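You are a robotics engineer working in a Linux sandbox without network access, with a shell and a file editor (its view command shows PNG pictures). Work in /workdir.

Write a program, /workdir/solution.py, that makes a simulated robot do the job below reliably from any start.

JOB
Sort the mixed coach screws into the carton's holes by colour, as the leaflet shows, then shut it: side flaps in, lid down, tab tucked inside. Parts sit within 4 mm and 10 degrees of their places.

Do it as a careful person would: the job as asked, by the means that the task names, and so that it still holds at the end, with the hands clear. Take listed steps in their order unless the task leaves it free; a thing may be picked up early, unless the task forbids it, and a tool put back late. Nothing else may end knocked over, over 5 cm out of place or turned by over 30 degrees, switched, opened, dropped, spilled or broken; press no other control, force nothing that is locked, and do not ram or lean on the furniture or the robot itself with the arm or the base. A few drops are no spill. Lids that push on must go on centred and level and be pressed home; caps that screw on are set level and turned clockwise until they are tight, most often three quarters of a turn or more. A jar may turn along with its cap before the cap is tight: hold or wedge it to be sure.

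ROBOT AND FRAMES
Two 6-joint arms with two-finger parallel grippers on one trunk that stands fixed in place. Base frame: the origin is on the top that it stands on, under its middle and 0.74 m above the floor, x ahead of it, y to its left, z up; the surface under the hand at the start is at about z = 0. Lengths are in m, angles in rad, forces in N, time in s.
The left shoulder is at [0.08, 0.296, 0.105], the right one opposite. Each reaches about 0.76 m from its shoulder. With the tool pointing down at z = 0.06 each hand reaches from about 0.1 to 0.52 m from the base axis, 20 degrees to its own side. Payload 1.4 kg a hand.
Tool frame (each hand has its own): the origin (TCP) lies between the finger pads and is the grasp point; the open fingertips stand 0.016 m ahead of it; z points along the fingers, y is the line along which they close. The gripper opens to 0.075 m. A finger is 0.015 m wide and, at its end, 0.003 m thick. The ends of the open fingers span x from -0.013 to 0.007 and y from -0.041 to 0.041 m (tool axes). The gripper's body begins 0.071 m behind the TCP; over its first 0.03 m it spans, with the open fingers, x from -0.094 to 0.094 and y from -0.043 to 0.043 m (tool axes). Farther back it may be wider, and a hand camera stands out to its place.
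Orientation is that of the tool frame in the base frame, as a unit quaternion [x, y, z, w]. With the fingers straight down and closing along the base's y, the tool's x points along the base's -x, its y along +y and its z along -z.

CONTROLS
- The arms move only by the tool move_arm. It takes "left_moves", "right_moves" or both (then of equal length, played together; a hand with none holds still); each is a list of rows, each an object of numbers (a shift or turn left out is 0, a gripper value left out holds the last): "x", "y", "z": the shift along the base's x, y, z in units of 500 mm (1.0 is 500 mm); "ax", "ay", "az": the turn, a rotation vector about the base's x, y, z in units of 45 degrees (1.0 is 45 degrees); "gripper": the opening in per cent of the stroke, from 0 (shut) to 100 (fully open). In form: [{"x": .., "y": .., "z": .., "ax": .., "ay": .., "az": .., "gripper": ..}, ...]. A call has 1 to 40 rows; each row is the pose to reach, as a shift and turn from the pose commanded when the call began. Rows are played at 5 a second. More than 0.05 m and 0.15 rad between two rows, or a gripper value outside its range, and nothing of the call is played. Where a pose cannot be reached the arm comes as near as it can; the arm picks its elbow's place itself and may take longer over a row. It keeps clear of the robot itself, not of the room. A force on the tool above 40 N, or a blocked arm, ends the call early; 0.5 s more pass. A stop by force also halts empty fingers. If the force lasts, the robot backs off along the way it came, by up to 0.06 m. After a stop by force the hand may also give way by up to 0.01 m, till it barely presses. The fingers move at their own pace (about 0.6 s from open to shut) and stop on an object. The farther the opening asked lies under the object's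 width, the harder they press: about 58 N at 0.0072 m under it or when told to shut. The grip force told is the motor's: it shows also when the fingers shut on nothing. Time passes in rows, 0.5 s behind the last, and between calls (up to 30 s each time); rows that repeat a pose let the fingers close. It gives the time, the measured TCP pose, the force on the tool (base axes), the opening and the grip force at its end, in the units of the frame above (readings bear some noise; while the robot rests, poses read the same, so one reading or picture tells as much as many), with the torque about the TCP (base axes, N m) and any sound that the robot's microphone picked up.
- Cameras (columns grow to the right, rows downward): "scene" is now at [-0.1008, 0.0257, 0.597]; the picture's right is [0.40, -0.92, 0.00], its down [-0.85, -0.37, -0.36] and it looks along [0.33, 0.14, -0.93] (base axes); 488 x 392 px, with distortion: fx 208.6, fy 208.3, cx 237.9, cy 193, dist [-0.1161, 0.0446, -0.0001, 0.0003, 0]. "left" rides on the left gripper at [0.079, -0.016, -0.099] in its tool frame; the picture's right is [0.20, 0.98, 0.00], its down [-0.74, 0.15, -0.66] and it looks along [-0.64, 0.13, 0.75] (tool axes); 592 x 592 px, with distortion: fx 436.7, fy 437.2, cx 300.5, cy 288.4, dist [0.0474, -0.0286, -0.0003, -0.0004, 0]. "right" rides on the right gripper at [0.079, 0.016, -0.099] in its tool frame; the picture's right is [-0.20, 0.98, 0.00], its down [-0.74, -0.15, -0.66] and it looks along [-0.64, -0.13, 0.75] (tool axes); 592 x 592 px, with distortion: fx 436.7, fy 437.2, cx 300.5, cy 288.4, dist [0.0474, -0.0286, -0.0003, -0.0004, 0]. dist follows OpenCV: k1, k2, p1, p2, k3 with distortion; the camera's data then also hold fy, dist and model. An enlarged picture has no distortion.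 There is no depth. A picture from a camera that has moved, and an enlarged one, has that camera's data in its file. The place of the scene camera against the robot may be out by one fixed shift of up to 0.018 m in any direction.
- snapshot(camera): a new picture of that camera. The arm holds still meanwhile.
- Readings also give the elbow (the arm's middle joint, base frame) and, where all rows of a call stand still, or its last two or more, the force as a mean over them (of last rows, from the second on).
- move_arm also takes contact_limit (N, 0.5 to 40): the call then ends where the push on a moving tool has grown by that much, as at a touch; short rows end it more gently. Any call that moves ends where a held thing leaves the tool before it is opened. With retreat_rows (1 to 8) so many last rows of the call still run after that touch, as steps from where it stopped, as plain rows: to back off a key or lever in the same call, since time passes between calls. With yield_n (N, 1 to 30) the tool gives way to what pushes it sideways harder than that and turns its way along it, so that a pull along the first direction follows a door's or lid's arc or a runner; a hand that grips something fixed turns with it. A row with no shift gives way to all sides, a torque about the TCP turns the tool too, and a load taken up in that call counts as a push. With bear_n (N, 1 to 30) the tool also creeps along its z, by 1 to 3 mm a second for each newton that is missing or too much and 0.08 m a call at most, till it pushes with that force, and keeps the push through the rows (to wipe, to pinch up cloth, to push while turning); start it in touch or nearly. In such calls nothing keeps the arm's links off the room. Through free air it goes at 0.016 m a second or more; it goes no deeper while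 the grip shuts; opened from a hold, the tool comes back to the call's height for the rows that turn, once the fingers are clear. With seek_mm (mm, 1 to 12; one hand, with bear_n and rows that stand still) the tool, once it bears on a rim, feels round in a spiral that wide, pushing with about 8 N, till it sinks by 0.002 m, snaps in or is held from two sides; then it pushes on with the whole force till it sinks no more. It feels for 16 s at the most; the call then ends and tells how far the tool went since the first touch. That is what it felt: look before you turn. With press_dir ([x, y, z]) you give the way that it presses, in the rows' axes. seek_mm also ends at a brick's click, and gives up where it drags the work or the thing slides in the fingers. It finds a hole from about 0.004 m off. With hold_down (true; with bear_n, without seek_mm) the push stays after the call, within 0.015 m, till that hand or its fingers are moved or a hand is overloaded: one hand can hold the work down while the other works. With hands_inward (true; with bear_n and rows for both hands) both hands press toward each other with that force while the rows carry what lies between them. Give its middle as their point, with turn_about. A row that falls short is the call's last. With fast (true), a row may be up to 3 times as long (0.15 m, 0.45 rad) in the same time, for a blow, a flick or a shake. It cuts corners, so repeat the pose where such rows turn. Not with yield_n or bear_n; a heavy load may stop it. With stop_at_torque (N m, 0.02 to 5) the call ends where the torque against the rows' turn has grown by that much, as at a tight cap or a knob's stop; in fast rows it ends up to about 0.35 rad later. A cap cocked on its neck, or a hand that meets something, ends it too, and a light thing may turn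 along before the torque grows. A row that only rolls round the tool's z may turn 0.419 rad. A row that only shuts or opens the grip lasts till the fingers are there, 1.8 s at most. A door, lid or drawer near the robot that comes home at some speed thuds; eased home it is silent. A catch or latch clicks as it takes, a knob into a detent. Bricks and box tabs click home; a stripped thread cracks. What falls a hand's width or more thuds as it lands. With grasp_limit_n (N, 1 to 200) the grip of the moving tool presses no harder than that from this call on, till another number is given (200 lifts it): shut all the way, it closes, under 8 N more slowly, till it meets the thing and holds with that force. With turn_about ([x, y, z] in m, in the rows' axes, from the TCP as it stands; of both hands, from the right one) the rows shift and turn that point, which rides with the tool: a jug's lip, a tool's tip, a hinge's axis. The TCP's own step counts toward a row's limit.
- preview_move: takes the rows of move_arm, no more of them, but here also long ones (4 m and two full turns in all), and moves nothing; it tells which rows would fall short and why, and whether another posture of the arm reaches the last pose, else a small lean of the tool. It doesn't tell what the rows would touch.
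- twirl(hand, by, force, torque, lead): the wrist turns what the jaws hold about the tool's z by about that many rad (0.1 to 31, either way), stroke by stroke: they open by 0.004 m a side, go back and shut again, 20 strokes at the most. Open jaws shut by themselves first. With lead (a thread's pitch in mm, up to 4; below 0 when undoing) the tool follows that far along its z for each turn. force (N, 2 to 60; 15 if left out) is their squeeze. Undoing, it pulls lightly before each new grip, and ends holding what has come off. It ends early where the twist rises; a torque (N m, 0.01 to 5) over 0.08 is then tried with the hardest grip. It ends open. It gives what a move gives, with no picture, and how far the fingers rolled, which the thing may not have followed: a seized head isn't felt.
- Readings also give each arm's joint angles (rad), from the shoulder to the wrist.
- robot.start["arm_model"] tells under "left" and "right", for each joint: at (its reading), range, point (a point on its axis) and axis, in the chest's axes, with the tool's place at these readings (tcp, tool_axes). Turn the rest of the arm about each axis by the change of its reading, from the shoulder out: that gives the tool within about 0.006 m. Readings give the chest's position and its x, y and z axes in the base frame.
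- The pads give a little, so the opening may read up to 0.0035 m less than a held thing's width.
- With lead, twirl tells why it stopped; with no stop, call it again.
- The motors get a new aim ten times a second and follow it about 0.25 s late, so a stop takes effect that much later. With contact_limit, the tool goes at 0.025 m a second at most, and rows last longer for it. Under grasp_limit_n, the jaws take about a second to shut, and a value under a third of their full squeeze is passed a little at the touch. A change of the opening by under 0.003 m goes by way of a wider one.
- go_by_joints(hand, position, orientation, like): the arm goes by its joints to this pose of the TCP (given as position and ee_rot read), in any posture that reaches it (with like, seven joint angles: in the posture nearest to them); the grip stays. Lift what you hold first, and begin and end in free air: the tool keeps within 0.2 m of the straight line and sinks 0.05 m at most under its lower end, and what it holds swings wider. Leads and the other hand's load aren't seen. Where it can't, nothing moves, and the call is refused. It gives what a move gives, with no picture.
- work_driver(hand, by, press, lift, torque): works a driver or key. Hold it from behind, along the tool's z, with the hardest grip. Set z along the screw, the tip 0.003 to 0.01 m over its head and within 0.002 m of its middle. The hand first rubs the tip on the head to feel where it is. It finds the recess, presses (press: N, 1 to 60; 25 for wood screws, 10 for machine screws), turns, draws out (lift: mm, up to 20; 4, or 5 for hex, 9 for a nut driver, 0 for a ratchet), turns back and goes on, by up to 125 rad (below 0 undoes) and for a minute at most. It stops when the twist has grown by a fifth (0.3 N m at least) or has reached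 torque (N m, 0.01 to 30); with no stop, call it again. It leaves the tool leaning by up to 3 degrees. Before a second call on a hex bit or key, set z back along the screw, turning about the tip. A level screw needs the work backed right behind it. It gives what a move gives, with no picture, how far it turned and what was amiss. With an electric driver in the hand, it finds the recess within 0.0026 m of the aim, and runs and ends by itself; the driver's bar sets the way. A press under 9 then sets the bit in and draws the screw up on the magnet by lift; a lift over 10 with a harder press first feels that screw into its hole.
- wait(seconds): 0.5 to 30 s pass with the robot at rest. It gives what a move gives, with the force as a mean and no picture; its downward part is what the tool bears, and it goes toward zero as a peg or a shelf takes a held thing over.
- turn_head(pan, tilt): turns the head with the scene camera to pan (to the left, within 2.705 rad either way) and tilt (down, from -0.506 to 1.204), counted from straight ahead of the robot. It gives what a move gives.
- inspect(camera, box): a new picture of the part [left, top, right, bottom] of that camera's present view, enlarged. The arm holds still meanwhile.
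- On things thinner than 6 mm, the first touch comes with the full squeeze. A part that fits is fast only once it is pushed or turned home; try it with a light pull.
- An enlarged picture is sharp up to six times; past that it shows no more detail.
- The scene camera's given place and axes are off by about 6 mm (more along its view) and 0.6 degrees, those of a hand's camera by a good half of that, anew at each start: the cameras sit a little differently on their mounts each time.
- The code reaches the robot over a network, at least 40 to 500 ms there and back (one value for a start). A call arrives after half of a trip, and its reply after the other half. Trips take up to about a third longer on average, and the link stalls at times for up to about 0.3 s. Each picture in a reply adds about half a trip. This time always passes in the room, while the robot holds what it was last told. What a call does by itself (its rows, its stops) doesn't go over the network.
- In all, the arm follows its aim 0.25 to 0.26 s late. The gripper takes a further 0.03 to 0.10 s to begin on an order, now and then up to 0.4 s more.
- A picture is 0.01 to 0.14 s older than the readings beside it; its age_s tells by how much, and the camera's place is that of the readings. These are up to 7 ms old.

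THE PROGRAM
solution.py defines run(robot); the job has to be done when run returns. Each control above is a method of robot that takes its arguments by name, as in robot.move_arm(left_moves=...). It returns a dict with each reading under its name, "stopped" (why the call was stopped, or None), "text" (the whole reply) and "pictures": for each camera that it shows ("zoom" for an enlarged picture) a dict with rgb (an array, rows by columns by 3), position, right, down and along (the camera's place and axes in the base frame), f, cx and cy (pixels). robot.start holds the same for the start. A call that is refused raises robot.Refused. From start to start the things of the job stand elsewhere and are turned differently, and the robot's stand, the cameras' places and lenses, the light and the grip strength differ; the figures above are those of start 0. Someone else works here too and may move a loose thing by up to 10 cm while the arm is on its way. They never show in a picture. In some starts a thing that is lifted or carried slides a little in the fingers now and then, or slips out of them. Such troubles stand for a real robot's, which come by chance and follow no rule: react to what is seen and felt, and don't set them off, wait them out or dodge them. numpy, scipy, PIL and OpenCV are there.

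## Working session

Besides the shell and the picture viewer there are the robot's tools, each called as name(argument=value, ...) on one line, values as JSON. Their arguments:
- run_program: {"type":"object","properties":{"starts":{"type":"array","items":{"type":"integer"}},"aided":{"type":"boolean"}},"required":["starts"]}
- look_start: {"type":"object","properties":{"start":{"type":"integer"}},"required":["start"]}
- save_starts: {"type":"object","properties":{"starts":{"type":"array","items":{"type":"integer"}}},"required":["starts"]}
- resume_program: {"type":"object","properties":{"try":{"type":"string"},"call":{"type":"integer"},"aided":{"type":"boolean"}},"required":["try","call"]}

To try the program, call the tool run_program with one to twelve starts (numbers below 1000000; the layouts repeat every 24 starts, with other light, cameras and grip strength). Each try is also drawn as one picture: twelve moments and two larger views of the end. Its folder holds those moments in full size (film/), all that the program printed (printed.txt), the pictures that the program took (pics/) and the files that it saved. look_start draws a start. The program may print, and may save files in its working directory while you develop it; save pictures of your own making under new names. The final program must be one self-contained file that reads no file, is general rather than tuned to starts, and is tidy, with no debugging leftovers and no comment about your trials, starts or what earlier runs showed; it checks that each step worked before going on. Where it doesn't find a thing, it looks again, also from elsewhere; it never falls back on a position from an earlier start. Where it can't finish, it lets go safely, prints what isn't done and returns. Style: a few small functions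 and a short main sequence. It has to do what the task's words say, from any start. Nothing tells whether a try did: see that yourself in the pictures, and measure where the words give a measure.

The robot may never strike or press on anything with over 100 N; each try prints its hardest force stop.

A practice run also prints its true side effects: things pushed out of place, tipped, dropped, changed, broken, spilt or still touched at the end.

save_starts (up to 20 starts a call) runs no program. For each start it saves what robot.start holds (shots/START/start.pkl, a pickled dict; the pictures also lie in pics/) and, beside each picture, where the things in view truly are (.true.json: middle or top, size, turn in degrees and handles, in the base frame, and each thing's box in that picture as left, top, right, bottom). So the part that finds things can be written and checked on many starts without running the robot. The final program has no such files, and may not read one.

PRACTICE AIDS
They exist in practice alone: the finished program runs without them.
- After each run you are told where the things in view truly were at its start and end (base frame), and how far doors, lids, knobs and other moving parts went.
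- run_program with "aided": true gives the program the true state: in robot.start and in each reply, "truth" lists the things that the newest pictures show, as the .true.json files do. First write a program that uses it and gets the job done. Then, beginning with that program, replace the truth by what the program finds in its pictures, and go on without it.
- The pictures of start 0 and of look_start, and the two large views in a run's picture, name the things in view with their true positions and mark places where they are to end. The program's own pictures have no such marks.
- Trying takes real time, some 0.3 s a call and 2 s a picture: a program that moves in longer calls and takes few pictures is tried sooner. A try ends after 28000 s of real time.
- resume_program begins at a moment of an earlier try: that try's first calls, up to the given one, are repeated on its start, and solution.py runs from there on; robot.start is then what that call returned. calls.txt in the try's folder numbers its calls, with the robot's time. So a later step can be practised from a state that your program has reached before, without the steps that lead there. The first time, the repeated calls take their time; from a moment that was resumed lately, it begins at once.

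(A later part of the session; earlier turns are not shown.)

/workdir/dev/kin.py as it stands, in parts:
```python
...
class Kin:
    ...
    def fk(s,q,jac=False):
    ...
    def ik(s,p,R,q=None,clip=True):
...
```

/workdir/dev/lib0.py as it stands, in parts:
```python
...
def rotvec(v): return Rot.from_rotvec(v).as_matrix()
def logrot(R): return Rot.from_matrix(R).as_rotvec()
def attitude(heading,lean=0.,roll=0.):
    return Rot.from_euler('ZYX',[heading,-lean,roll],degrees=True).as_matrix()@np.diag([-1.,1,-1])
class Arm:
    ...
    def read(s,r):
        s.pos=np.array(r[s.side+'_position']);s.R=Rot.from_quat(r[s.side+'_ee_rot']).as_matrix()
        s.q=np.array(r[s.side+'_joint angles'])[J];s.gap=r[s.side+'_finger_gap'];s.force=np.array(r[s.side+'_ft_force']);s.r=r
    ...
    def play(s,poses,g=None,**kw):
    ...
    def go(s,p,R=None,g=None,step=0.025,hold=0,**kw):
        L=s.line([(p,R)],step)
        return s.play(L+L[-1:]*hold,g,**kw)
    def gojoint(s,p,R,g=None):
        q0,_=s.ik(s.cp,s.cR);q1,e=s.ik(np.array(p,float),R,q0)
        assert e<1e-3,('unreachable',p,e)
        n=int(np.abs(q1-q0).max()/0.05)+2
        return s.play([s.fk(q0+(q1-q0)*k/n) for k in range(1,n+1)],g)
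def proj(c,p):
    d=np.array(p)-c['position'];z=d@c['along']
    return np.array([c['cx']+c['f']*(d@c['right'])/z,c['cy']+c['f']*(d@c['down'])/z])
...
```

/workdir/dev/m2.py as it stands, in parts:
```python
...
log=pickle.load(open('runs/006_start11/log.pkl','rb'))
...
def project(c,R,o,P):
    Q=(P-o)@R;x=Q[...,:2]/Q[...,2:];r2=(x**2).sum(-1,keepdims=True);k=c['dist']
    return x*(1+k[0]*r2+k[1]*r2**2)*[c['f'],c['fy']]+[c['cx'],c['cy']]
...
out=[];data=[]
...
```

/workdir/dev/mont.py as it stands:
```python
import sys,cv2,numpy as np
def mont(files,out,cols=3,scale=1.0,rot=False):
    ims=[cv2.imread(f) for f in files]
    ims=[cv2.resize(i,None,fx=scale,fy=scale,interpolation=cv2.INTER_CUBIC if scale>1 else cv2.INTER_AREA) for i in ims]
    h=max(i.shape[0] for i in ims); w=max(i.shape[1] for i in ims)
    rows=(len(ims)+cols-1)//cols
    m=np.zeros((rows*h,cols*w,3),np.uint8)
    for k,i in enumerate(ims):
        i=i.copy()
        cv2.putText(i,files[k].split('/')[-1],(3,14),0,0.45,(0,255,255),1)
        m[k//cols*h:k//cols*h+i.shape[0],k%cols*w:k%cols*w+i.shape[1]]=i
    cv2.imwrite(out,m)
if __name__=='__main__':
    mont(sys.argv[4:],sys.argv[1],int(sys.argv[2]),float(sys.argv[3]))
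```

```bash
cd /workdir; cat $(ls -d runs/* | tail -1)/printed.txt | cut -c1-170
```

```text
(-125, 0, 66) 8.6 [-0.3 -0.8  0.1] {'': ([0.148, 0.041, 0.028], -91.0), 'left  flap': 132.0, 'lid': 128.0, 'tab': 36.0, 'right  flap': 138.0}
   look {'': ([0.148, 0.041, 0.028], -91.0), 'left  flap': 132.0, 'lid': 128.0, 'tab': 36.0, 'right  flap': 138.0}
(-95, 0, 66) 10.6 [-0.6  1.5 -1.4] {'': ([0.147, 0.016, 0.028], -90.0), 'left  flap': 136.4, 'lid': 128.4, 'tab': 36.0, 'right  flap': 138.0}
(-85, 0, 66) 11.8 [0.2 2.1 1.3] {'': ([0.147, 0.005, 0.028], -90.0), 'left  flap': 138.8, 'lid': 128.4, 'tab': 36.0, 'right  flap': 138.0}
(-125, 0, 66) 13.6 [ 0.  -1.1  0.1] {'': ([0.147, 0.005, 0.028], -90.0), 'left  flap': 138.8, 'lid': 128.4, 'tab': 36.0, 'right  flap': 138.0}
   look {'': ([0.147, 0.005, 0.028], -90.0), 'left  flap': 138.8, 'lid': 128.4, 'tab': 36.0, 'right  flap': 138.0}
(-72, 0, 66) 16.3 [ 0.3  0.6 -0.9] {'': ([0.147, -0.009, 0.028], -89.0), 'left  flap': 137.9, 'lid': 128.5, 'tab': 36.0, 'right  flap': 138.0}
(-125, 0, 66) 18.5 [-0.7 -0.9  1.1] {'': ([0.147, -0.009, 0.028], -89.0), 'left  flap': 137.9, 'lid': 128.5, 'tab': 36.0, 'right  flap': 138.0}
   look {'': ([0.147, -0.009, 0.028], -89.0), 'left  flap': 137.9, 'lid': 128.5, 'tab': 36.0, 'right  flap': 138.0}
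(-60, 0, 66) 21.5 [-1.4  2.2 -0.6] {'': ([0.148, -0.021, 0.028], -89.0), 'left  flap': 138.2, 'lid': 128.5, 'tab': 36.0, 'right  flap': 138.0}
(-60, 0, 110) 23.6 [ 0.2  0.1 -0.4] {'': ([0.148, -0.021, 0.028], -89.0), 'left  flap': 138.0, 'lid': 128.5, 'tab': 36.0, 'right  flap': 138.0}
   look {'': ([0.148, -0.021, 0.028], -89.0), 'left  flap': 138.0, 'lid': 128.5, 'tab': 36.0, 'right  flap': 138.0}
(-125, 0, 110) 26.6 [ 0.4 -0.6 -0.2] {'': ([0.148, -0.021, 0.028], -89.0), 'left  flap': 138.0, 'lid': 128.5, 'tab': 36.0, 'right  flap': 138.0}
(-125, 0, 66) 28.7 [ 0.4 -0.5  0.5] {'': ([0.148, -0.021, 0.028], -89.0), 'left  flap': 138.0, 'lid': 128.5, 'tab': 36.0, 'right  flap': 138.0}
(-55, 0, 66) 31.3 [-0.1  1.7  0.4] {'': ([0.148, -0.026, 0.028], -89.0), 'left  flap': 139.5, 'lid': 128.5, 'tab': 36.0, 'right  flap': 138.0}
(-55, 0, 57) 32.5 [ 1.1 -0.3  0.5] {'': ([0.148, -0.031, 0.028], -89.0), 'left  flap': 154.6, 'lid': 128.6, 'tab': 36.0, 'right  flap': 138.0}
(-55, 0, 110) 34.7 [-0.7  0.2 -0.1] {'': ([0.148, -0.032, 0.028], -89.0), 'left  flap': 139.7, 'lid': 128.6, 'tab': 36.0, 'right  flap': 138.0}
   look {'': ([0.148, -0.032, 0.028], -89.0), 'left  flap': 139.7, 'lid': 128.6, 'tab': 36.0, 'right  flap': 138.0}
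{'': ([0.148, -0.032, 0.028], -89.0), 'left  flap': 139.7, 'lid': 128.6, 'tab': 36.0, 'right  flap': 138.0}
(-125, 0, 110) 48.6 [ 0.2 -0.3  0.9] {'': ([0.148, -0.032, 0.028], -89.0), 'left  flap': 139.7, 'lid': 128.6, 'tab': 36.0, 'right  flap': 138.0}
(-125, 0, 66) 50.6 [-0.7  0.8  1.3] {'': ([0.148, -0.032, 0.028], -89.0), 'left  flap': 139.7, 'lid': 128.6, 'tab': 36.0, 'right  flap': 138.0}
(-55, 0, 66) 53.2 [ 0.5 -0.1 -0.7] {'': ([0.148, -0.032, 0.028], -89.0), 'left  flap': 139.7, 'lid': 128.6, 'tab': 36.0, 'right  flap': 138.0}
(-55, 0, 57) 54.5 [-0.4  0.7 -0.5] {'': ([0.148, -0.033, 0.028], -89.0), 'left  flap': 150.6, 'lid': 128.6, 'tab': 36.0, 'right  flap': 138.0}
{'': ([0.148, -0.033, 0.028], -89.0), 'left  flap': 151.0, 'lid': 128.8, 'tab': 36.0, 'right  flap': 138.1}
(-55, 0, 110) 67.5 [ 0.   1.5 -0.9] {'': ([0.148, -0.033, 0.028], -89.0), 'left  flap': 139.8, 'lid': 128.9, 'tab': 36.0, 'right  flap': 138.1}
   look {'': ([0.148, -0.033, 0.028], -89.0), 'left  flap': 139.8, 'lid': 128.9, 'tab': 36.0, 'right  flap': 138.1}
(-125, 0, 110) 70.5 [ 0.2 -1.1  0.8] {'': ([0.148, -0.033, 0.028], -89.0), 'left  flap': 139.8, 'lid': 128.9, 'tab': 36.0, 'right  flap': 138.1}
(-125, 0, 66) 72.6 [ 0.1 -0.5  0.2] {'': ([0.148, -0.033, 0.028], -89.0), 'left  flap': 139.8, 'lid': 128.9, 'tab': 36.0, 'right  flap': 138.1}
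(-55, 0, 66) 75.2 [-0.7  1.6 -0.9] {'': ([0.148, -0.033, 0.028], -89.0), 'left  flap': 139.8, 'lid': 128.9, 'tab': 36.0, 'right  flap': 138.1}
(-55, 0, 45) 76.6 [ 1.2 -0.6  1.1] {'': ([0.147, -0.039, 0.028], -89.0), 'left  flap': 171.2, 'lid': 129.0, 'tab': 36.0, 'right  flap': 138.1}
(-55, 0, 110) 79.3 [-0.1  0.4 -0.5] {'': ([0.147, -0.039, 0.028], -89.0), 'left  flap': 142.1, 'lid': 129.0, 'tab': 36.0, 'right  flap': 138.1}
   look {'': ([0.147, -0.039, 0.028], -89.0), 'left  flap': 142.1, 'lid': 129.0, 'tab': 36.0, 'right  flap': 138.1}
{'': ([0.147, -0.039, 0.028], -89.0), 'left  flap': 142.1, 'lid': 129.0, 'tab': 36.0, 'right  flap': 138.1}
```

```bash
cd /workdir
cat > dev/m3.py <<'E'
exec(open('dev/m2.py').read().split('out=[];data=[]')[0])
D=pickle.load(open('dev/cal.pkl','rb'))
np.set_printoptions(precision=2)
def model2(m):
    b,r,ly,y0,x1,x2,x3,x4,x5,x6=m
    P=[];N=[]
    for x in(-51,-17,17,51):
        for y in(-b,b):
            for a in np.arange(12)*np.pi/6:
                n=np.array([np.cos(a),np.sin(a)]);P.append([x,y]+r*n);N.append(n)
    for x0,x1_,s,n in((x1,x2,1,22),(x3,x4,1,10),(x5,x6,-1,10)):
        for x in np.linspace(x0+2,x1_-2,n):
            for e in(-1,1):P.append([x,y0+ly*e]);N.append([0,e*s])
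        for y in(-5,-2,2,5):
            P+=[[x0,y],[x1_,y]];N+=[[-s,0],[s,0]]
    P=np.array(P)/1000;return np.c_[P,np.full(len(P),Z)],np.c_[np.array(N),np.zeros(len(P))]
m=np.array([20,4.7,8,0,-68,-1,1,33,35,68.])
poses=[]
for e,d in zip(log[3:],D):
    c=e[1];R=Rot.from_matrix(np.array([c['right'],c['down'],c['along']]).T).as_matrix();dR=d[5]@d[3].T
    poses.append([Rz.T@dR@R,Rz.T@(dR@(c['position']-d[2])+d[4]-C)])
for it in range(4):
    P,N=model2(m);obs=[]
    for e,(R,o) in zip(log[3:],poses):
        c=e[1];F=gaussian_filter(c['rgb'][...,2].astype(np.float32),0.6);rng=2
        u=project(c,R,o,P);t=project(c,R,o,P+1e-4*np.cross([0,0,1],N))-u;n=np.c_[t[:,1],-t[:,0]];n/=np.linalg.norm(n,axis=1)[:,None]
        n*=np.sign((n*(project(c,R,o,P+1e-4*N)-u)).sum(1))[:,None]
        s=np.arange(-rng-1,rng+1.01,.1);S=u[:,None]+s[None,:,None]*n[:,None]
        prof=map_coordinates(F,[S[...,1],S[...,0]],order=3,mode='nearest');g=prof[:,20:]-prof[:,:-20];k=g.argmax(1)
        ok=(g.max(1)>0.12*prof.mean(1))&(k>0)&(k<g.shape[1]-1)&(u>5).all(1)&(u<586).all(1)
        obs.append((c,ok,u+n*s[10:-10][k][:,None],n))
    def res(x):
        P,_=model2(x[:10]);out=[]
        for i,((c,ok,t,n),(R,o)) in enumerate(zip(obs,poses)):
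            y=x[10+7*i:17+7*i]
            out.append(((project(c,Rot.from_rotvec(y[:3]).as_matrix()@R,o+y[3:6],P[ok])-t[ok])*n[ok]).sum(1)+y[6])
        return np.concatenate(out)
    r=least_squares(res,np.r_[m,np.zeros(7*14)],loss='soft_l1',f_scale=.2,x_scale='jac',max_nfev=15);m=r.x[:10]
    for i,p in enumerate(poses):
        y=r.x[10+7*i:17+7*i];p[0]=Rot.from_rotvec(y[:3]).as_matrix()@p[0];p[1]=p[1]+y[3:6]
    print(m,np.median(abs(r.fun)),r.x[16::7])
data=[]
np.set_printoptions(precision=1)
for e,(R,o) in zip(log[3:],poses):
    c=e[1];R0=Rot.from_matrix(np.array([c['right'],c['down'],c['along']]).T).as_matrix()
    dR=Rz@R@R0.T;tcp=dR@(e[2]-c['position'])+Rz@o+C;w=np.degrees(Rot.from_matrix(dR).as_rotvec())
    print(e[0],'rot',w,'tool',e[3].T@w,'dTCP',(tcp-e[2])*1000,'q',np.degrees(e[4]))
    data.append((e[0],e[4],e[2],e[3],tcp,dR@e[3]))
pickle.dump(data,open('dev/cal2.pkl','wb'))
E
python3 dev/m3.py
```

```text
[ 19.98   4.49   7.97   0.11 -68.2   -0.61   1.01  33.03  35.06  68.21] 0.10144788014738751 [-0.31 -0.24 -0.26 -0.25 -0.22 -0.25 -0.25 -0.14 -0.14 -0.12 -0.14 -0.1  -0.12 -0.09]
[ 19.97   4.5    7.97   0.12 -68.42  -0.59   1.02  33.04  35.07  68.2 ] 0.10114466801394856 [-0.3  -0.25 -0.27 -0.25 -0.22 -0.27 -0.25 -0.15 -0.15 -0.12 -0.15 -0.12 -0.13 -0.1 ]
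[ 19.97   4.5    7.97   0.11 -68.44  -0.59   1.01  33.04  35.07  68.21] 0.10669600431952714 [-0.3  -0.26 -0.27 -0.25 -0.22 -0.28 -0.25 -0.15 -0.15 -0.12 -0.14 -0.12 -0.13 -0.11]
[ 19.96   4.5    7.97   0.11 -68.45  -0.64   1.01  33.04  35.07  68.2 ] 0.10731336969720216 [-0.3  -0.25 -0.27 -0.25 -0.22 -0.29 -0.25 -0.15 -0.15 -0.12 -0.14 -0.12 -0.13 -0.11]
right rot [ 1.6 -0.5 -1.6] tool [ 0.5 -1.7  1.5] dTCP [-1.7  5.5 -0.8] q [ 72.6  -7.6 103.1  60.9  91.1   2.6]
right rot [ 1.6 -0.4 -1.6] tool [ 0.4 -1.6  1.5] dTCP [-1.   5.1 -0.8] q [ 74.9   0.1 102.9  53.5  92.1   4.7]
right rot [ 1.7 -0.4 -1.5] tool [-0.  -1.5  1.7] dTCP [-1.1  4.1 -0.6] q [ 78.   -1.  101.5  58.3 101.2  25.8]
right rot [ 1.4 -0.6 -1.5] tool [ 1.  -1.4  1.3] dTCP [-3.5  6.9 -1.8] q [ 75.6   4.4  96.6  65.3  87.  -13.8]
right rot [ 1.5 -0.8 -1.5] tool [ 0.5 -1.6  1.4] dTCP [-2.2  6.  -2.7] q [ 71.1   1.8 104.1  65.1  90.2   0.7]
right rot [ 1.6 -0.2 -1.4] tool [ 0.5 -1.5  1.4] dTCP [-1.2  4.4  0.8] q [ 76.4  -4.1 112.2  38.2  93.6   5.1]
right rot [ 1.9 -0.5 -1.5] tool [-0.6 -1.4  1.9] dTCP [-0.9  2.9 -1.1] q [ 79.2   1.8  95.8  66.2 107.9  46.4]
left rot [-1.  -0.1 -2.9] tool [ 0.8 -0.9  2.9] dTCP [-4.7 -0.1 -2.8] q [ 64.2 -14.8 108.6  76.4  89.   -5.6]
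left rot [-1.   0.4 -2.6] tool [ 0.7 -0.8  2.6] dTCP [-4.9 -0.4 -3.2] q [68.4  1.5 99.7 78.7 90.  -1.6]
left rot [-0.9  0.4 -2.8] tool [ 1.1 -0.4  2.7] dTCP [-7.7  0.4 -3. ] q [68.9 -1.2 99.7 77.3 91.6 18.9]
left rot [-0.8 -0.3 -3. ] tool [ 0.5 -0.8  3. ] dTCP [-2.6 -1.  -3.4] q [ 70.2 -12.5 111.4  67.   85.1 -18.9]
left rot [-1.   0.7 -2.8] tool [ 1.  -0.7  2.8] dTCP [-5.   0.1 -4.1] q [71.2  9.7 95.1 75.  90.   0.8]
left rot [-0.4 -0.5 -3.3] tool [ 1.1 -0.5  3.1] dTCP [-4.7  0.1 -4.2] q [ 71.4 -13.  115.9  52.3  90.6   1.5]
left rot [-0.9  0.7 -2.9] tool [1.3 0.3 2.8] dTCP [-12.3  -1.6  -2.6] q [68.8  3.1 92.7 80.8 93.7 48.4]
```

```bash
cd /workdir; cat > dev/m4.py <<'E'
import sys;sys.path.insert(0,'dev')
from kin import *
np.set_printoptions(precision=2,suppress=True,linewidth=150)
D=pickle.load(open('dev/cal2.pkl','rb'));st=pickle.load(open('shots/11/start.pkl','rb'))
C=np.array([0.148,0.041,0])
K={s:Kin(s,st) for s in('left','right')}
def res(x,show=False):
    out=[]
    for side,q,p,R,pt,Rt in D:
        k=K[side];y=x[:12] if side=='left' else x[12:24]
        q,_=k.ik(p,R,q)
        p1,R1=k.fk(q+y[:6]);p1=p1+R1@y[6:9];R1=R1@Rot.from_rotvec(y[9:]).as_matrix()
        Rc=Rot.from_rotvec([0,0,x[24]]).as_matrix()
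        e=np.r_[(p1-(Rc@(pt-C)+C+[0,0,x[25]]))*1000,np.degrees(Rot.from_matrix(R1@(Rc@Rt).T).as_rotvec())]
        if show:print(side,e)
        out.append(e/[.3,.3,.3,.1,.1,.1])
    sig=np.r_[[.03]*6,[.003]*3,[.005]*3]
    return np.r_[np.concatenate(out),x/np.r_[sig,sig,.005,.001]]
r=least_squares(res,np.zeros(26),x_scale=.01,diff_step=None);x=r.x;res(x,True)
for y in(x[:12],x[12:24]):print(np.degrees(y[:6]),y[6:9]*1000,np.degrees(y[9:]))
print(np.degrees(x[24]),x[25]*1000)
for side,q,p,R,pt,Rt in D[::3]:print((K[side].fk(q)[0]-p)*1000)
E
python3 dev/m4.py
cat > dev/e3.py <<'E'
def run(robot):
    A=Arm(robot,'right');L=Arm(robot,'left')
    OFF={'left':np.radians(OFFL),'right':np.radians(OFFR)}
    def cmd(a,p,R):
        q,e=a.ik(np.array(p),R);assert e<1e-3
        return a.fk(q-OFF[a.side])
    log=[]
    def snap(a,tag):
        s=robot.snapshot(camera=a.side);log.append((tag,a.side,s['pictures'][a.side],a.pos,a.R,a.q,a.gap,s['truth']))
        print(tag,a.pos,a.gap,[ (t['centre'],t['yaw'],t['tilt']) for t in s['truth'] if t['name']=='yellow coach screw'])
    top=np.array([0.225,-0.173,0.052])
    R=attitude(72,20)
    g=top+[0,0,-0.009]-0.016*R[:,2]+0.0*R[:,0]
    A.gojoint(*cmd(A,g+[0,0,0.05],R),35);snap(A,'hover')
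    A.go(*cmd(A,g+[0,0,0.02],R),step=0.01);snap(A,'hover2')
    A.go(*cmd(A,g,R),step=0.005);snap(A,'down')
    A.go(A.cp,g=0,hold=3,grasp_limit_n=25);snap(A,'grip')
    robot.inspect(camera='right',box=[220,100,380,260])
    A.go(*cmd(A,g+[0,0,0.05],R),step=0.006);snap(A,'up')
    robot.inspect(camera='right',box=[220,100,380,260])
    R=attitude(0,20)
    A.gojoint([0.27,-0.08,0.14],attitude(10,20));snap(A,'show')
    A.gojoint([0.29,-0.08,0.2],attitude(0,50));snap(A,'show')
    A.gojoint([0.29,-0.08,0.2],attitude(90,50));snap(A,'show')
    robot.turn_head(pan=-0.2,tilt=0.9)
    cam=robot.snapshot(camera='scene')['pictures']['scene']
    u,v=proj(cam,A.pos+0.02*A.R[:,2]);robot.inspect(camera='scene',box=[int(u-40),int(v-32),int(u+40),int(v+32)])
    u,v=proj(cam,A.pos-0.04*A.R[:,2]);robot.inspect(camera='scene',box=[int(u-80),int(v-64),int(u+80),int(v+64)])
    pickle.dump(log,open('log.pkl','wb'))
E
```

```text
right [ 0.35 -0.02 -0.34 -0.05  0.07  0.07]
right [-0.95  0.24  0.24 -0.01  0.03  0.03]
right [ 0.19  0.18 -0.13  0.02  0.04  0.03]
right [ 0.67 -0.71  0.03  0.12  0.01  0.03]
right [ 1.16 -0.35 -0.16 -0.1  -0.16  0.03]
right [-1.28  0.2   0.02  0.19  0.25 -0.05]
right [ 0.45  0.29  0.4  -0.18  0.01 -0.  ]
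left [ 1.3   0.04 -0.59  0.11  0.1  -0.02]
left [ 0.25  0.6   0.08  0.06 -0.01 -0.24]
left [ 0.07 -0.29 -0.02  0.11  0.02 -0.09]
left [ 0.28  0.43 -0.24 -0.24  0.18  0.05]
left [-0.81  0.23  0.82  0.07 -0.2  -0.09]
left [-0.94 -0.58  0.23 -0.27  0.27  0.25]
left [ 0.62 -0.29 -0.14  0.13  0.06 -0.01]
[ 1.09  0.23 -0.36 -0.85 -1.06 -1.59] [7.25 1.52 0.54] [-0.33  0.28  0.03]
[ 0.92 -1.02  1.31 -1.67  0.2   2.05] [-4.08 -2.67  0.13] [ 0.65 -0.23  0.08]
0.1535154970354828 2.2353908159182687
[ 0.02 -0.14  0.08]
[-0.1  -0.15 -0.24]
[-0.1  -0.03  0.04]
[ 0.1  -0.59 -0.22]
[-0.08 -0.02 -0.47]
```

```bash
cd /workdir; (cat dev/lib0.py; echo "OFFL=[1.09,0.23,-0.36,-0.85,-1.06,-1.59];OFFR=[0.92,-1.02,1.31,-1.67,0.2,2.05]"; cat dev/e3.py) > solution.py
```

```text
(no output)
```

run_program(starts=[11], aided=true)

```text
start 11: the program ran to its end; ended at 39 s after 22 calls; force stops 0; side effects: sc yellow is still touched; picture: runs/008_start11/film.png
truly, at the start (base frame, m): coach screw carton middle [0.148, 0.041, 0.028], turned -91.0 degrees; yellow coach screw middle [0.21, 0.322, 0.029], turned -94.0 degrees; yellow coach screw middle [0.256, 0.268, 0.029], turned -94.0 degrees; yellow coach screw middle [0.187, -0.233, 0.029], turned -78.0 degrees; yellow coach screw middle [0.225, -0.173, 0.029], turned -78.0 degrees; black coach screw middle [0.206, 0.272, 0.029], turned -94.0 degrees; black coach screw middle [0.236, -0.222, 0.029], turned -78.0 degrees; zinc coach screw middle [0.26, 0.318, 0.029], turned -94.0 degrees; zinc coach screw middle [0.177, -0.184, 0.029], turned -78.0 degrees; screw block middle [0.233, 0.295, 0.014], turned -94.0 degrees; leaflet middle [0.445, 0.265, 0.133], turned -90.0 degrees; screw block middle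 [0.206, -0.203, 0.014], turned -78.0 degrees; left coach screw carton flap middle [0.149, 0.127, 0.069], turned to 132.0 degrees (shut 0.0, open 200.0); coach screw carton tab middle [0.244, 0.04, 0.132], turned to 36.0 degrees (shut 5.0, open 100.0); coach screw carton lid middle [0.22, 0.041, 0.092], turned to 128.0 degrees (shut 0.0, open 200.0); right coach screw carton flap middle [0.147, -0.046, 0.068], turned to 138.0 degrees (shut 0.0, open 200.0)
truly, at the end (base frame, m): coach screw carton middle [0.148, 0.041, 0.028], turned -91.0 degrees; yellow coach screw middle [0.21, 0.322, 0.029], turned -94.0 degrees; yellow coach screw middle [0.256, 0.268, 0.029], turned -94.0 degrees; yellow coach screw middle [0.187, -0.233, 0.029], turned -78.0 degrees; yellow coach screw middle [0.286, -0.057, 0.177], turned -56.0 degrees; black coach screw middle [0.206, 0.272, 0.029], turned -94.0 degrees; black coach screw middle [0.236, -0.222, 0.029], turned -78.0 degrees; zinc coach screw middle [0.26, 0.318, 0.029], turned -94.0 degrees; zinc coach screw middle [0.176, -0.184, 0.029], turned -78.0 degrees; screw block middle [0.233, 0.295, 0.014], turned -94.0 degrees; coach screw carton tab middle [0.244, 0.04, 0.132], turned to 36.0 degrees (shut 5.0, open 100.0); leaflet middle [0.445, 0.265, 0.133], turned -90.0 degrees; coach screw carton lid middle [0.22, 0.041, 0.092], turned to 128.0 degrees (shut 0.0, open 200.0); right coach screw carton flap middle [0.147, -0.046, 0.068], turned to 138.0 degrees (shut 0.0, open 200.0); screw block middle [0.206, -0.203, 0.014], turned -78.0 degrees; left coach screw carton flap middle [0.149, 0.127, 0.069], turned to 132.0 degrees (shut 0.0, open 200.0)
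truly, parts that move: left coach screw carton flap turns from 0 (shut) to 200 (open) degrees: 132 at the start, 132 to 132 on the way, 132 at the end; coach screw carton tab turns from 5 (shut) to 100 (open) degrees: 36 at the start, 36 to 36 on the way, 36 at the end; coach screw carton lid turns from 0 (shut) to 200 (open) degrees: 128 at the start, 128 to 128 on the way, 128 at the end; right coach screw carton flap turns from 0 (shut) to 200 (open) degrees: 138 at the start, 138 to 138 on the way, 138 at the end
hover [ 0.2263 -0.1824  0.1108] 0.0262 [([0.21, 0.322, 0.029], -94.0, 0), ([0.256, 0.268, 0.029], -94.0, 0), ([0.187, -0.233, 0.029], -78.0, 0), ([0.225, -0.173, 0.029], -78.0, 0)]
hover2 [ 0.2259 -0.181   0.0823] 0.0262 [([0.21, 0.322, 0.029], -94.0, 0), ([0.256, 0.268, 0.029], -94.0, 0), ([0.187, -0.233, 0.029], -78.0, 0), ([0.225, -0.173, 0.029], -78.0, 0)]
down [ 0.2257 -0.181   0.0606] 0.0262 [([0.21, 0.322, 0.029], -94.0, 0), ([0.256, 0.268, 0.029], -94.0, 0), ([0.187, -0.233, 0.029], -78.0, 0), ([0.225, -0.173, 0.029], -78.0, 0)]
grip [ 0.2253 -0.1808  0.0603] 0.0122 [([0.21, 0.322, 0.029], -94.0, 0), ([0.256, 0.268, 0.029], -94.0, 0), ([0.187, -0.233, 0.029], -78.0, 0), ([0.226, -0.173, 0.029], -78.0, 0)]
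up [ 0.2242 -0.1819  0.1094] 0.0122 [([0.21, 0.322, 0.029], -94.0, 0), ([0.256, 0.268, 0.029], -94.0, 0), ([0.187, -0.233, 0.029], -78.0, 0), ([0.224, -0.174, 0.078], -78.0, 1)]
show [ 0.2686 -0.0822  0.1391] 0.0122 [([0.21, 0.322, 0.029], -94.0, 0), ([0.256, 0.268, 0.029], -94.0, 0), ([0.187, -0.233, 0.029], -78.0, 0), ([0.273, -0.076, 0.108], -141.0, 2)]
show [ 0.2903 -0.0802  0.1988] 0.0121 [([0.21, 0.322, 0.029], -94.0, 0), ([0.256, 0.268, 0.029], -94.0, 0), ([0.187, -0.233, 0.029], -78.0, 0), ([0.309, -0.076, 0.176], -147.0, 31)]
show [ 0.2894 -0.0797  0.1987] 0.0121 [([0.21, 0.322, 0.029], -94.0, 0), ([0.256, 0.268, 0.029], -94.0, 0), ([0.187, -0.233, 0.029], -78.0, 0), ([0.286, -0.057, 0.176], -56.0, 30)]
```

```bash
cd /workdir; D=$(ls -d runs/* | tail -1); python3 dev/mont.py dev/v.png 4 0.7 $(ls $D/pics/*png | grep -v 000_ | grep -v scene)
```

```text
(no output)
```

View /workdir/dev/v.png

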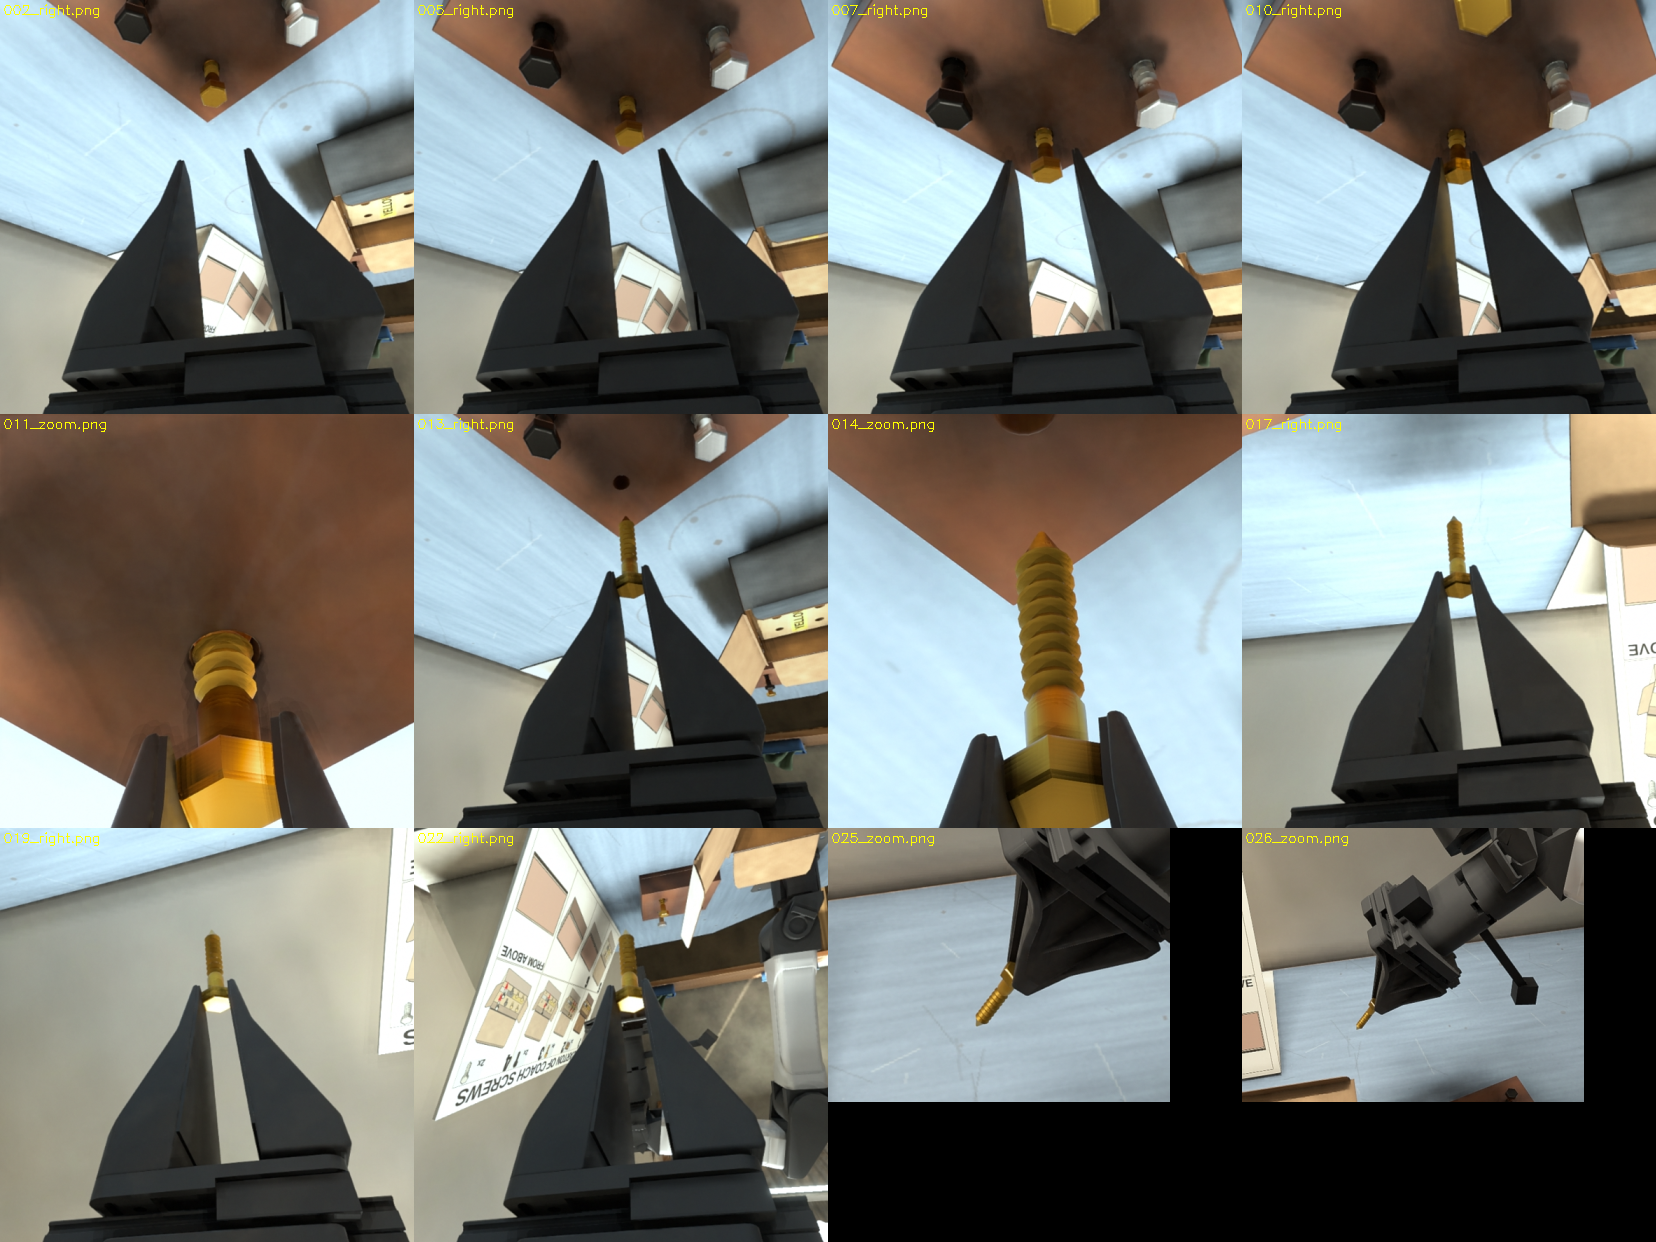

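```bash
cd /workdir
cat > dev/e4.py <<'E'
def run(robot):
    A=Arm(robot,'right')
    OFF={'left':np.radians(OFFL),'right':np.radians(OFFR)}
    def cmd(a,p,R):
        q,e=a.ik(np.array(p),R);assert e<1e-3
        return a.fk(q-OFF[a.side])
    robot.turn_head(pan=-0.3,tilt=0.7)
    cam=robot.snapshot(camera='scene')['pictures']['scene']
    log=[]
    p=np.array([0.40,-0.14,0.28]);v=p-cam['position'];v/=np.linalg.norm(v)
    e1=np.cross(v,[0,0,1]);e1/=np.linalg.norm(e1);e2=np.cross(v,e1)
    for mode in 'yx':
        best=None
        for sg in(1,-1):
            for a in np.radians(np.arange(0,360,10)):
                z=np.cos(a)*e1+np.sin(a)*e2
                R=np.array([np.cross(sg*v,z),sg*v,z]).T if mode=='y' else np.array([sg*v,np.cross(z,sg*v),z]).T
                q,e=A.ik(p,R,A.q0)
                m=min((q-A.lim[:,0]).min(),(A.lim[:,1]-q).min())
                if e<1e-4 and (best is None or m>best[0]):best=(m,R,q)
        print(mode,best[0],best[2])
        q0,_=A.ik(A.cp,A.cR);q1=best[2]-OFF['right'];n=int(abs(q1-q0).max()/0.05)+2
        A.play([A.fk(q0+(q1-q0)*k/n) for k in range(1,n+1)],0)
        u,w=proj(cam,A.pos-0.07*A.R[:,2]-0.01*A.R[:,0])
        z=robot.inspect(camera='scene',box=[int(u-85),int(w-68),int(u+85),int(w+68)])['pictures']['zoom']
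        log.append((z,A.fk(A.ik(A.pos,A.R)[0]+OFF['right'])))
        u,w=proj(cam,A.pos-0.02*A.R[:,2]-0.02*A.R[:,0])
        z=robot.inspect(camera='scene',box=[int(u-45),int(w-36),int(u+45),int(w+36)])['pictures']['zoom']
        log.append((z,A.fk(A.ik(A.pos,A.R)[0]+OFF['right'])))
    pickle.dump(log,open('log.pkl','wb'))
    np.set_printoptions(precision=1,suppress=True)
    R=attitude(60,20);p=np.array([0.16,0.03,0.12])
    A.gojoint([0.25,-0.1,0.17],R);A.go(p,R)
    rng=np.random.default_rng(0)
    def err(t):return np.r_[(A.pos-t)*1000,np.degrees(logrot(A.R@R.T))]
    for mode in('plain','hold','dither','iter'):
        print(mode)
        for k in range(4):
            t=p+rng.uniform(-.004,.004,3)
            if mode=='plain':A.go(t,R)
            if mode=='hold':A.go(t,R,hold=6)
            if mode=='dither':
                q,_=A.ik(t,R);A.play([A.fk(q+s*0.008*np.array([.6,.6,-1,1,1,1])) for s in(0,1,-.8,.6,-.4,.2,0)])
            if mode=='iter':
                A.go(t,R)
                for i in range(3):A.go(A.cp+t-A.pos,logrot(R@A.R.T) is None or rotvec(logrot(R@A.R.T))@A.cR);print('    ',err(t))
            print(err(t))
    A.go(p,R,hold=3);print('descent',err(p))
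    for k in range(1,5):
        t=p-[0,0,0.007*k];A.go(t,R,step=.0035);print(err(t))
E
(cat dev/lib0.py; echo "OFFL=[1.09,0.23,-0.36,-0.85,-1.06,-1.59];OFFR=[0.92,-1.02,1.31,-1.67,0.2,2.05]"; cat dev/e4.py) > solution.py
```

```text
(no output)
```

run_program(starts=[11])

```text
start 11: the program ran to its end; ended at 89 s after 45 calls; force stops 0; side effects: none; picture: runs/009_start11/film.png
truly, at the start (base frame, m): coach screw carton middle [0.148, 0.041, 0.028], turned -91.0 degrees; yellow coach screw middle [0.21, 0.322, 0.029], turned -94.0 degrees; yellow coach screw middle [0.256, 0.268, 0.029], turned -94.0 degrees; yellow coach screw middle [0.187, -0.233, 0.029], turned -78.0 degrees; yellow coach screw middle [0.225, -0.173, 0.029], turned -78.0 degrees; black coach screw middle [0.206, 0.272, 0.029], turned -94.0 degrees; black coach screw middle [0.236, -0.222, 0.029], turned -78.0 degrees; zinc coach screw middle [0.26, 0.318, 0.029], turned -94.0 degrees; zinc coach screw middle [0.177, -0.184, 0.029], turned -78.0 degrees; screw block middle [0.233, 0.295, 0.014], turned -94.0 degrees; leaflet middle [0.445, 0.265, 0.133], turned -90.0 degrees; screw block middle [0.206, -0.203, 0.014], turned -78.0 degrees; left coach screw carton flap middle [0.149, 0.127, 0.069], turned to 132.0 degrees (shut 0.0, open 200.0); coach screw carton tab middle [0.244, 0.04, 0.132], turned to 36.0 degrees (shut 5.0, open 100.0); coach screw carton lid middle [0.22, 0.041, 0.092], turned to 128.0 degrees (shut 0.0, open 200.0); right coach screw carton flap middle [0.147, -0.046, 0.068], turned to 138.0 degrees (shut 0.0, open 200.0)
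truly, at the end (base frame, m): coach screw carton middle [0.148, 0.041, 0.028], turned -91.0 degrees; yellow coach screw middle [0.21, 0.322, 0.029], turned -94.0 degrees; yellow coach screw middle [0.256, 0.268, 0.029], turned -94.0 degrees; yellow coach screw middle [0.187, -0.233, 0.029], turned -78.0 degrees; yellow coach screw middle [0.225, -0.173, 0.029], turned -78.0 degrees; black coach screw middle [0.206, 0.272, 0.029], turned -94.0 degrees; black coach screw middle [0.236, -0.222, 0.029], turned -78.0 degrees; zinc coach screw middle [0.26, 0.318, 0.029], turned -94.0 degrees; zinc coach screw middle [0.177, -0.184, 0.029], turned -78.0 degrees; coach screw carton lid middle [0.22, 0.041, 0.092], turned to 128.0 degrees (shut 0.0, open 200.0); right coach screw carton flap middle [0.147, -0.046, 0.068], turned to 138.0 degrees (shut 0.0, open 200.0); left coach screw carton flap middle [0.149, 0.127, 0.069], turned to 132.0 degrees (shut 0.0, open 200.0); coach screw carton tab middle [0.244, 0.04, 0.132], turned to 36.0 degrees (shut 5.0, open 100.0); screw block middle [0.233, 0.295, 0.014], turned -94.0 degrees; leaflet middle [0.445, 0.265, 0.133], turned -90.0 degrees; screw block middle [0.206, -0.203, 0.014], turned -78.0 degrees
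truly, parts that move: left coach screw carton flap turns from 0 (shut) to 200 (open) degrees: 132 at the start, 132 to 132 on the way, 132 at the end; coach screw carton tab turns from 5 (shut) to 100 (open) degrees: 36 at the start, 36 to 36 on the way, 36 at the end; coach screw carton lid turns from 0 (shut) to 200 (open) degrees: 128 at the start, 128 to 128 on the way, 128 at the end; right coach screw carton flap turns from 0 (shut) to 200 (open) degrees: 138 at the start, 138 to 138 on the way, 138 at the end
y 0.3046484433251488 [-0.02828968 -0.02333546  2.27745412 -1.11141987  0.33955844  1.06319024]
x 0.37806567734950364 [ 0.05103084 -0.26375     2.48986238 -1.00681966  0.41297568 -0.5898726 ]
plain
[-0.1  1.5  0.6  0.2  0.  -0. ]
[ 0.7 -0.4 -0.   0.1 -0.   0.1]
[-0.7  0.9  1.8  0.3 -0.2  0.1]
[-0.1  0.1  1.5  0.1 -0.1 -0.2]
hold
[ 0.3  1.7 -1.5 -0.2 -0.2 -0.1]
[ 0.1 -1.1  0.3  0.1 -0.1  0.1]
[-0.3  0.3 -1.5 -0.3  0.   0. ]
[ 0.3  0.  -0.8 -0.  -0.1 -0.1]
dither
[-0.8 -0.2 -3.2 -0.5  0.   0. ]
[-0.6 -0.8 -0.4 -0.2 -0.2 -0.1]
[ 0.3 -0.2 -1.2 -0.4 -0.1 -0.1]
[ 0.2 -1.  -1.2 -0.3 -0.1 -0.1]
iter
     [-0.4 -0.1 -0.2  0.1 -0.1  0.1]
     [-0.6 -0.1 -0.2  0.1 -0.1  0.1]
     [-0.3 -0.4  0.3 -0.1  0.2 -0.1]
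[-0.3 -0.4  0.3 -0.1  0.2 -0.1]
     [ 0.2  0.1 -0.1  0.1 -0.1 -0.1]
     [ 0.   0.1  0.   0.2 -0.2 -0.1]
     [-0.6 -0.4 -0.1  0.1 -0.1 -0.1]
[-0.6 -0.4 -0.1  0.1 -0.1 -0.1]
     [ 0.2  0.4 -0.5  0.1  0.1 -0.2]
     [ 0.1  0.2 -0.6 -0.1  0.1  0.2]
     [-0.5 -1.  -0.3 -0.3  0.1  0.3]
[-0.5 -1.  -0.3 -0.3  0.1  0.3]
     [ 0.1  0.3 -0.1  0.1 -0.  -0.2]
     [ 0.2 -0.2  0.7 -0.1 -0.  -0.1]
     [-0.5  0.4  0.6  0.3 -0.1  0.1]
[-0.5  0.4  0.6  0.3 -0.1  0.1]
descent [ 0.1 -0.9  1.3  0.4  0.  -0. ]
[ 0.6  0.3  2.7  0.5 -0.1 -0.1]
[ 0.2  0.1  2.1  0.3 -0.  -0. ]
[ 0.4 -0.1  1.8  0.3 -0.  -0.1]
[ 0.3  0.5  2.   0.3 -0.  -0.1]
```

```bash
cd /workdir; D=$(ls -d runs/* | tail -1); head -8 $D/printed.txt; cat > dev/m5.py <<E
import pickle,numpy as np,cv2
log=pickle.load(open('$D/log.pkl','rb'));ims=[]
for k,(c,(p,R)) in enumerate(log):
    ax=R[:,0] if k<2 else R[:,1]
    s=4 if k%2==0 else 6;a0,a1,z0,z1=(-120,110,-190,30) if k%2==0 else (-100,50,-110,30)
    if k==2:a0,a1=-80,80
    if k==3:a0,a1=-55,55
    A,Z=np.meshgrid(np.arange(a0,a1,1/s),np.arange(z0,z1,1/s))
    P=p+(A[...,None]*ax+Z[...,None]*R[:,2])/1000-c['position'];z=P@c['along']
    im=cv2.remap(c['rgb'][...,::-1].copy(),(c['cx']+c['f']*(P@c['right'])/z).astype('f'),(c['cy']+c['f']*(P@c['down'])/z).astype('f'),cv2.INTER_CUBIC)
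    im=(255*(im/255.)**.6).astype(np.uint8)
    for a in range(a0//10*10+10,a1,10):
        if a%20==0:cv2.putText(im,str(a),((a-a0)*s-10,12),0,.4,(0,0,255))
        for z in range(z0,z1,10):cv2.circle(im,((a-a0)*s,(z-z0)*s),1+(a==0 and z==0)*3,(0,0,255),-1)
    for z in range(z0+10,z1,20):cv2.putText(im,str(z),(0,(z-z0)*s+4),0,.4,(0,0,255))
    ims.append(np.pad(im,((0,880-im.shape[0]),(0,0),(0,0))))
cv2.imwrite('dev/v.png',np.hstack([ims[0],ims[1],ims[3]]))
E
python3 dev/m5.py
```

```text
y 0.3046484433251488 [-0.02828968 -0.02333546  2.27745412 -1.11141987  0.33955844  1.06319024]
x 0.37806567734950364 [ 0.05103084 -0.26375     2.48986238 -1.00681966  0.41297568 -0.5898726 ]
plain
[-0.1  1.5  0.6  0.2  0.  -0. ]
[ 0.7 -0.4 -0.   0.1 -0.   0.1]
[-0.7  0.9  1.8  0.3 -0.2  0.1]
[-0.1  0.1  1.5  0.1 -0.1 -0.2]
hold
```

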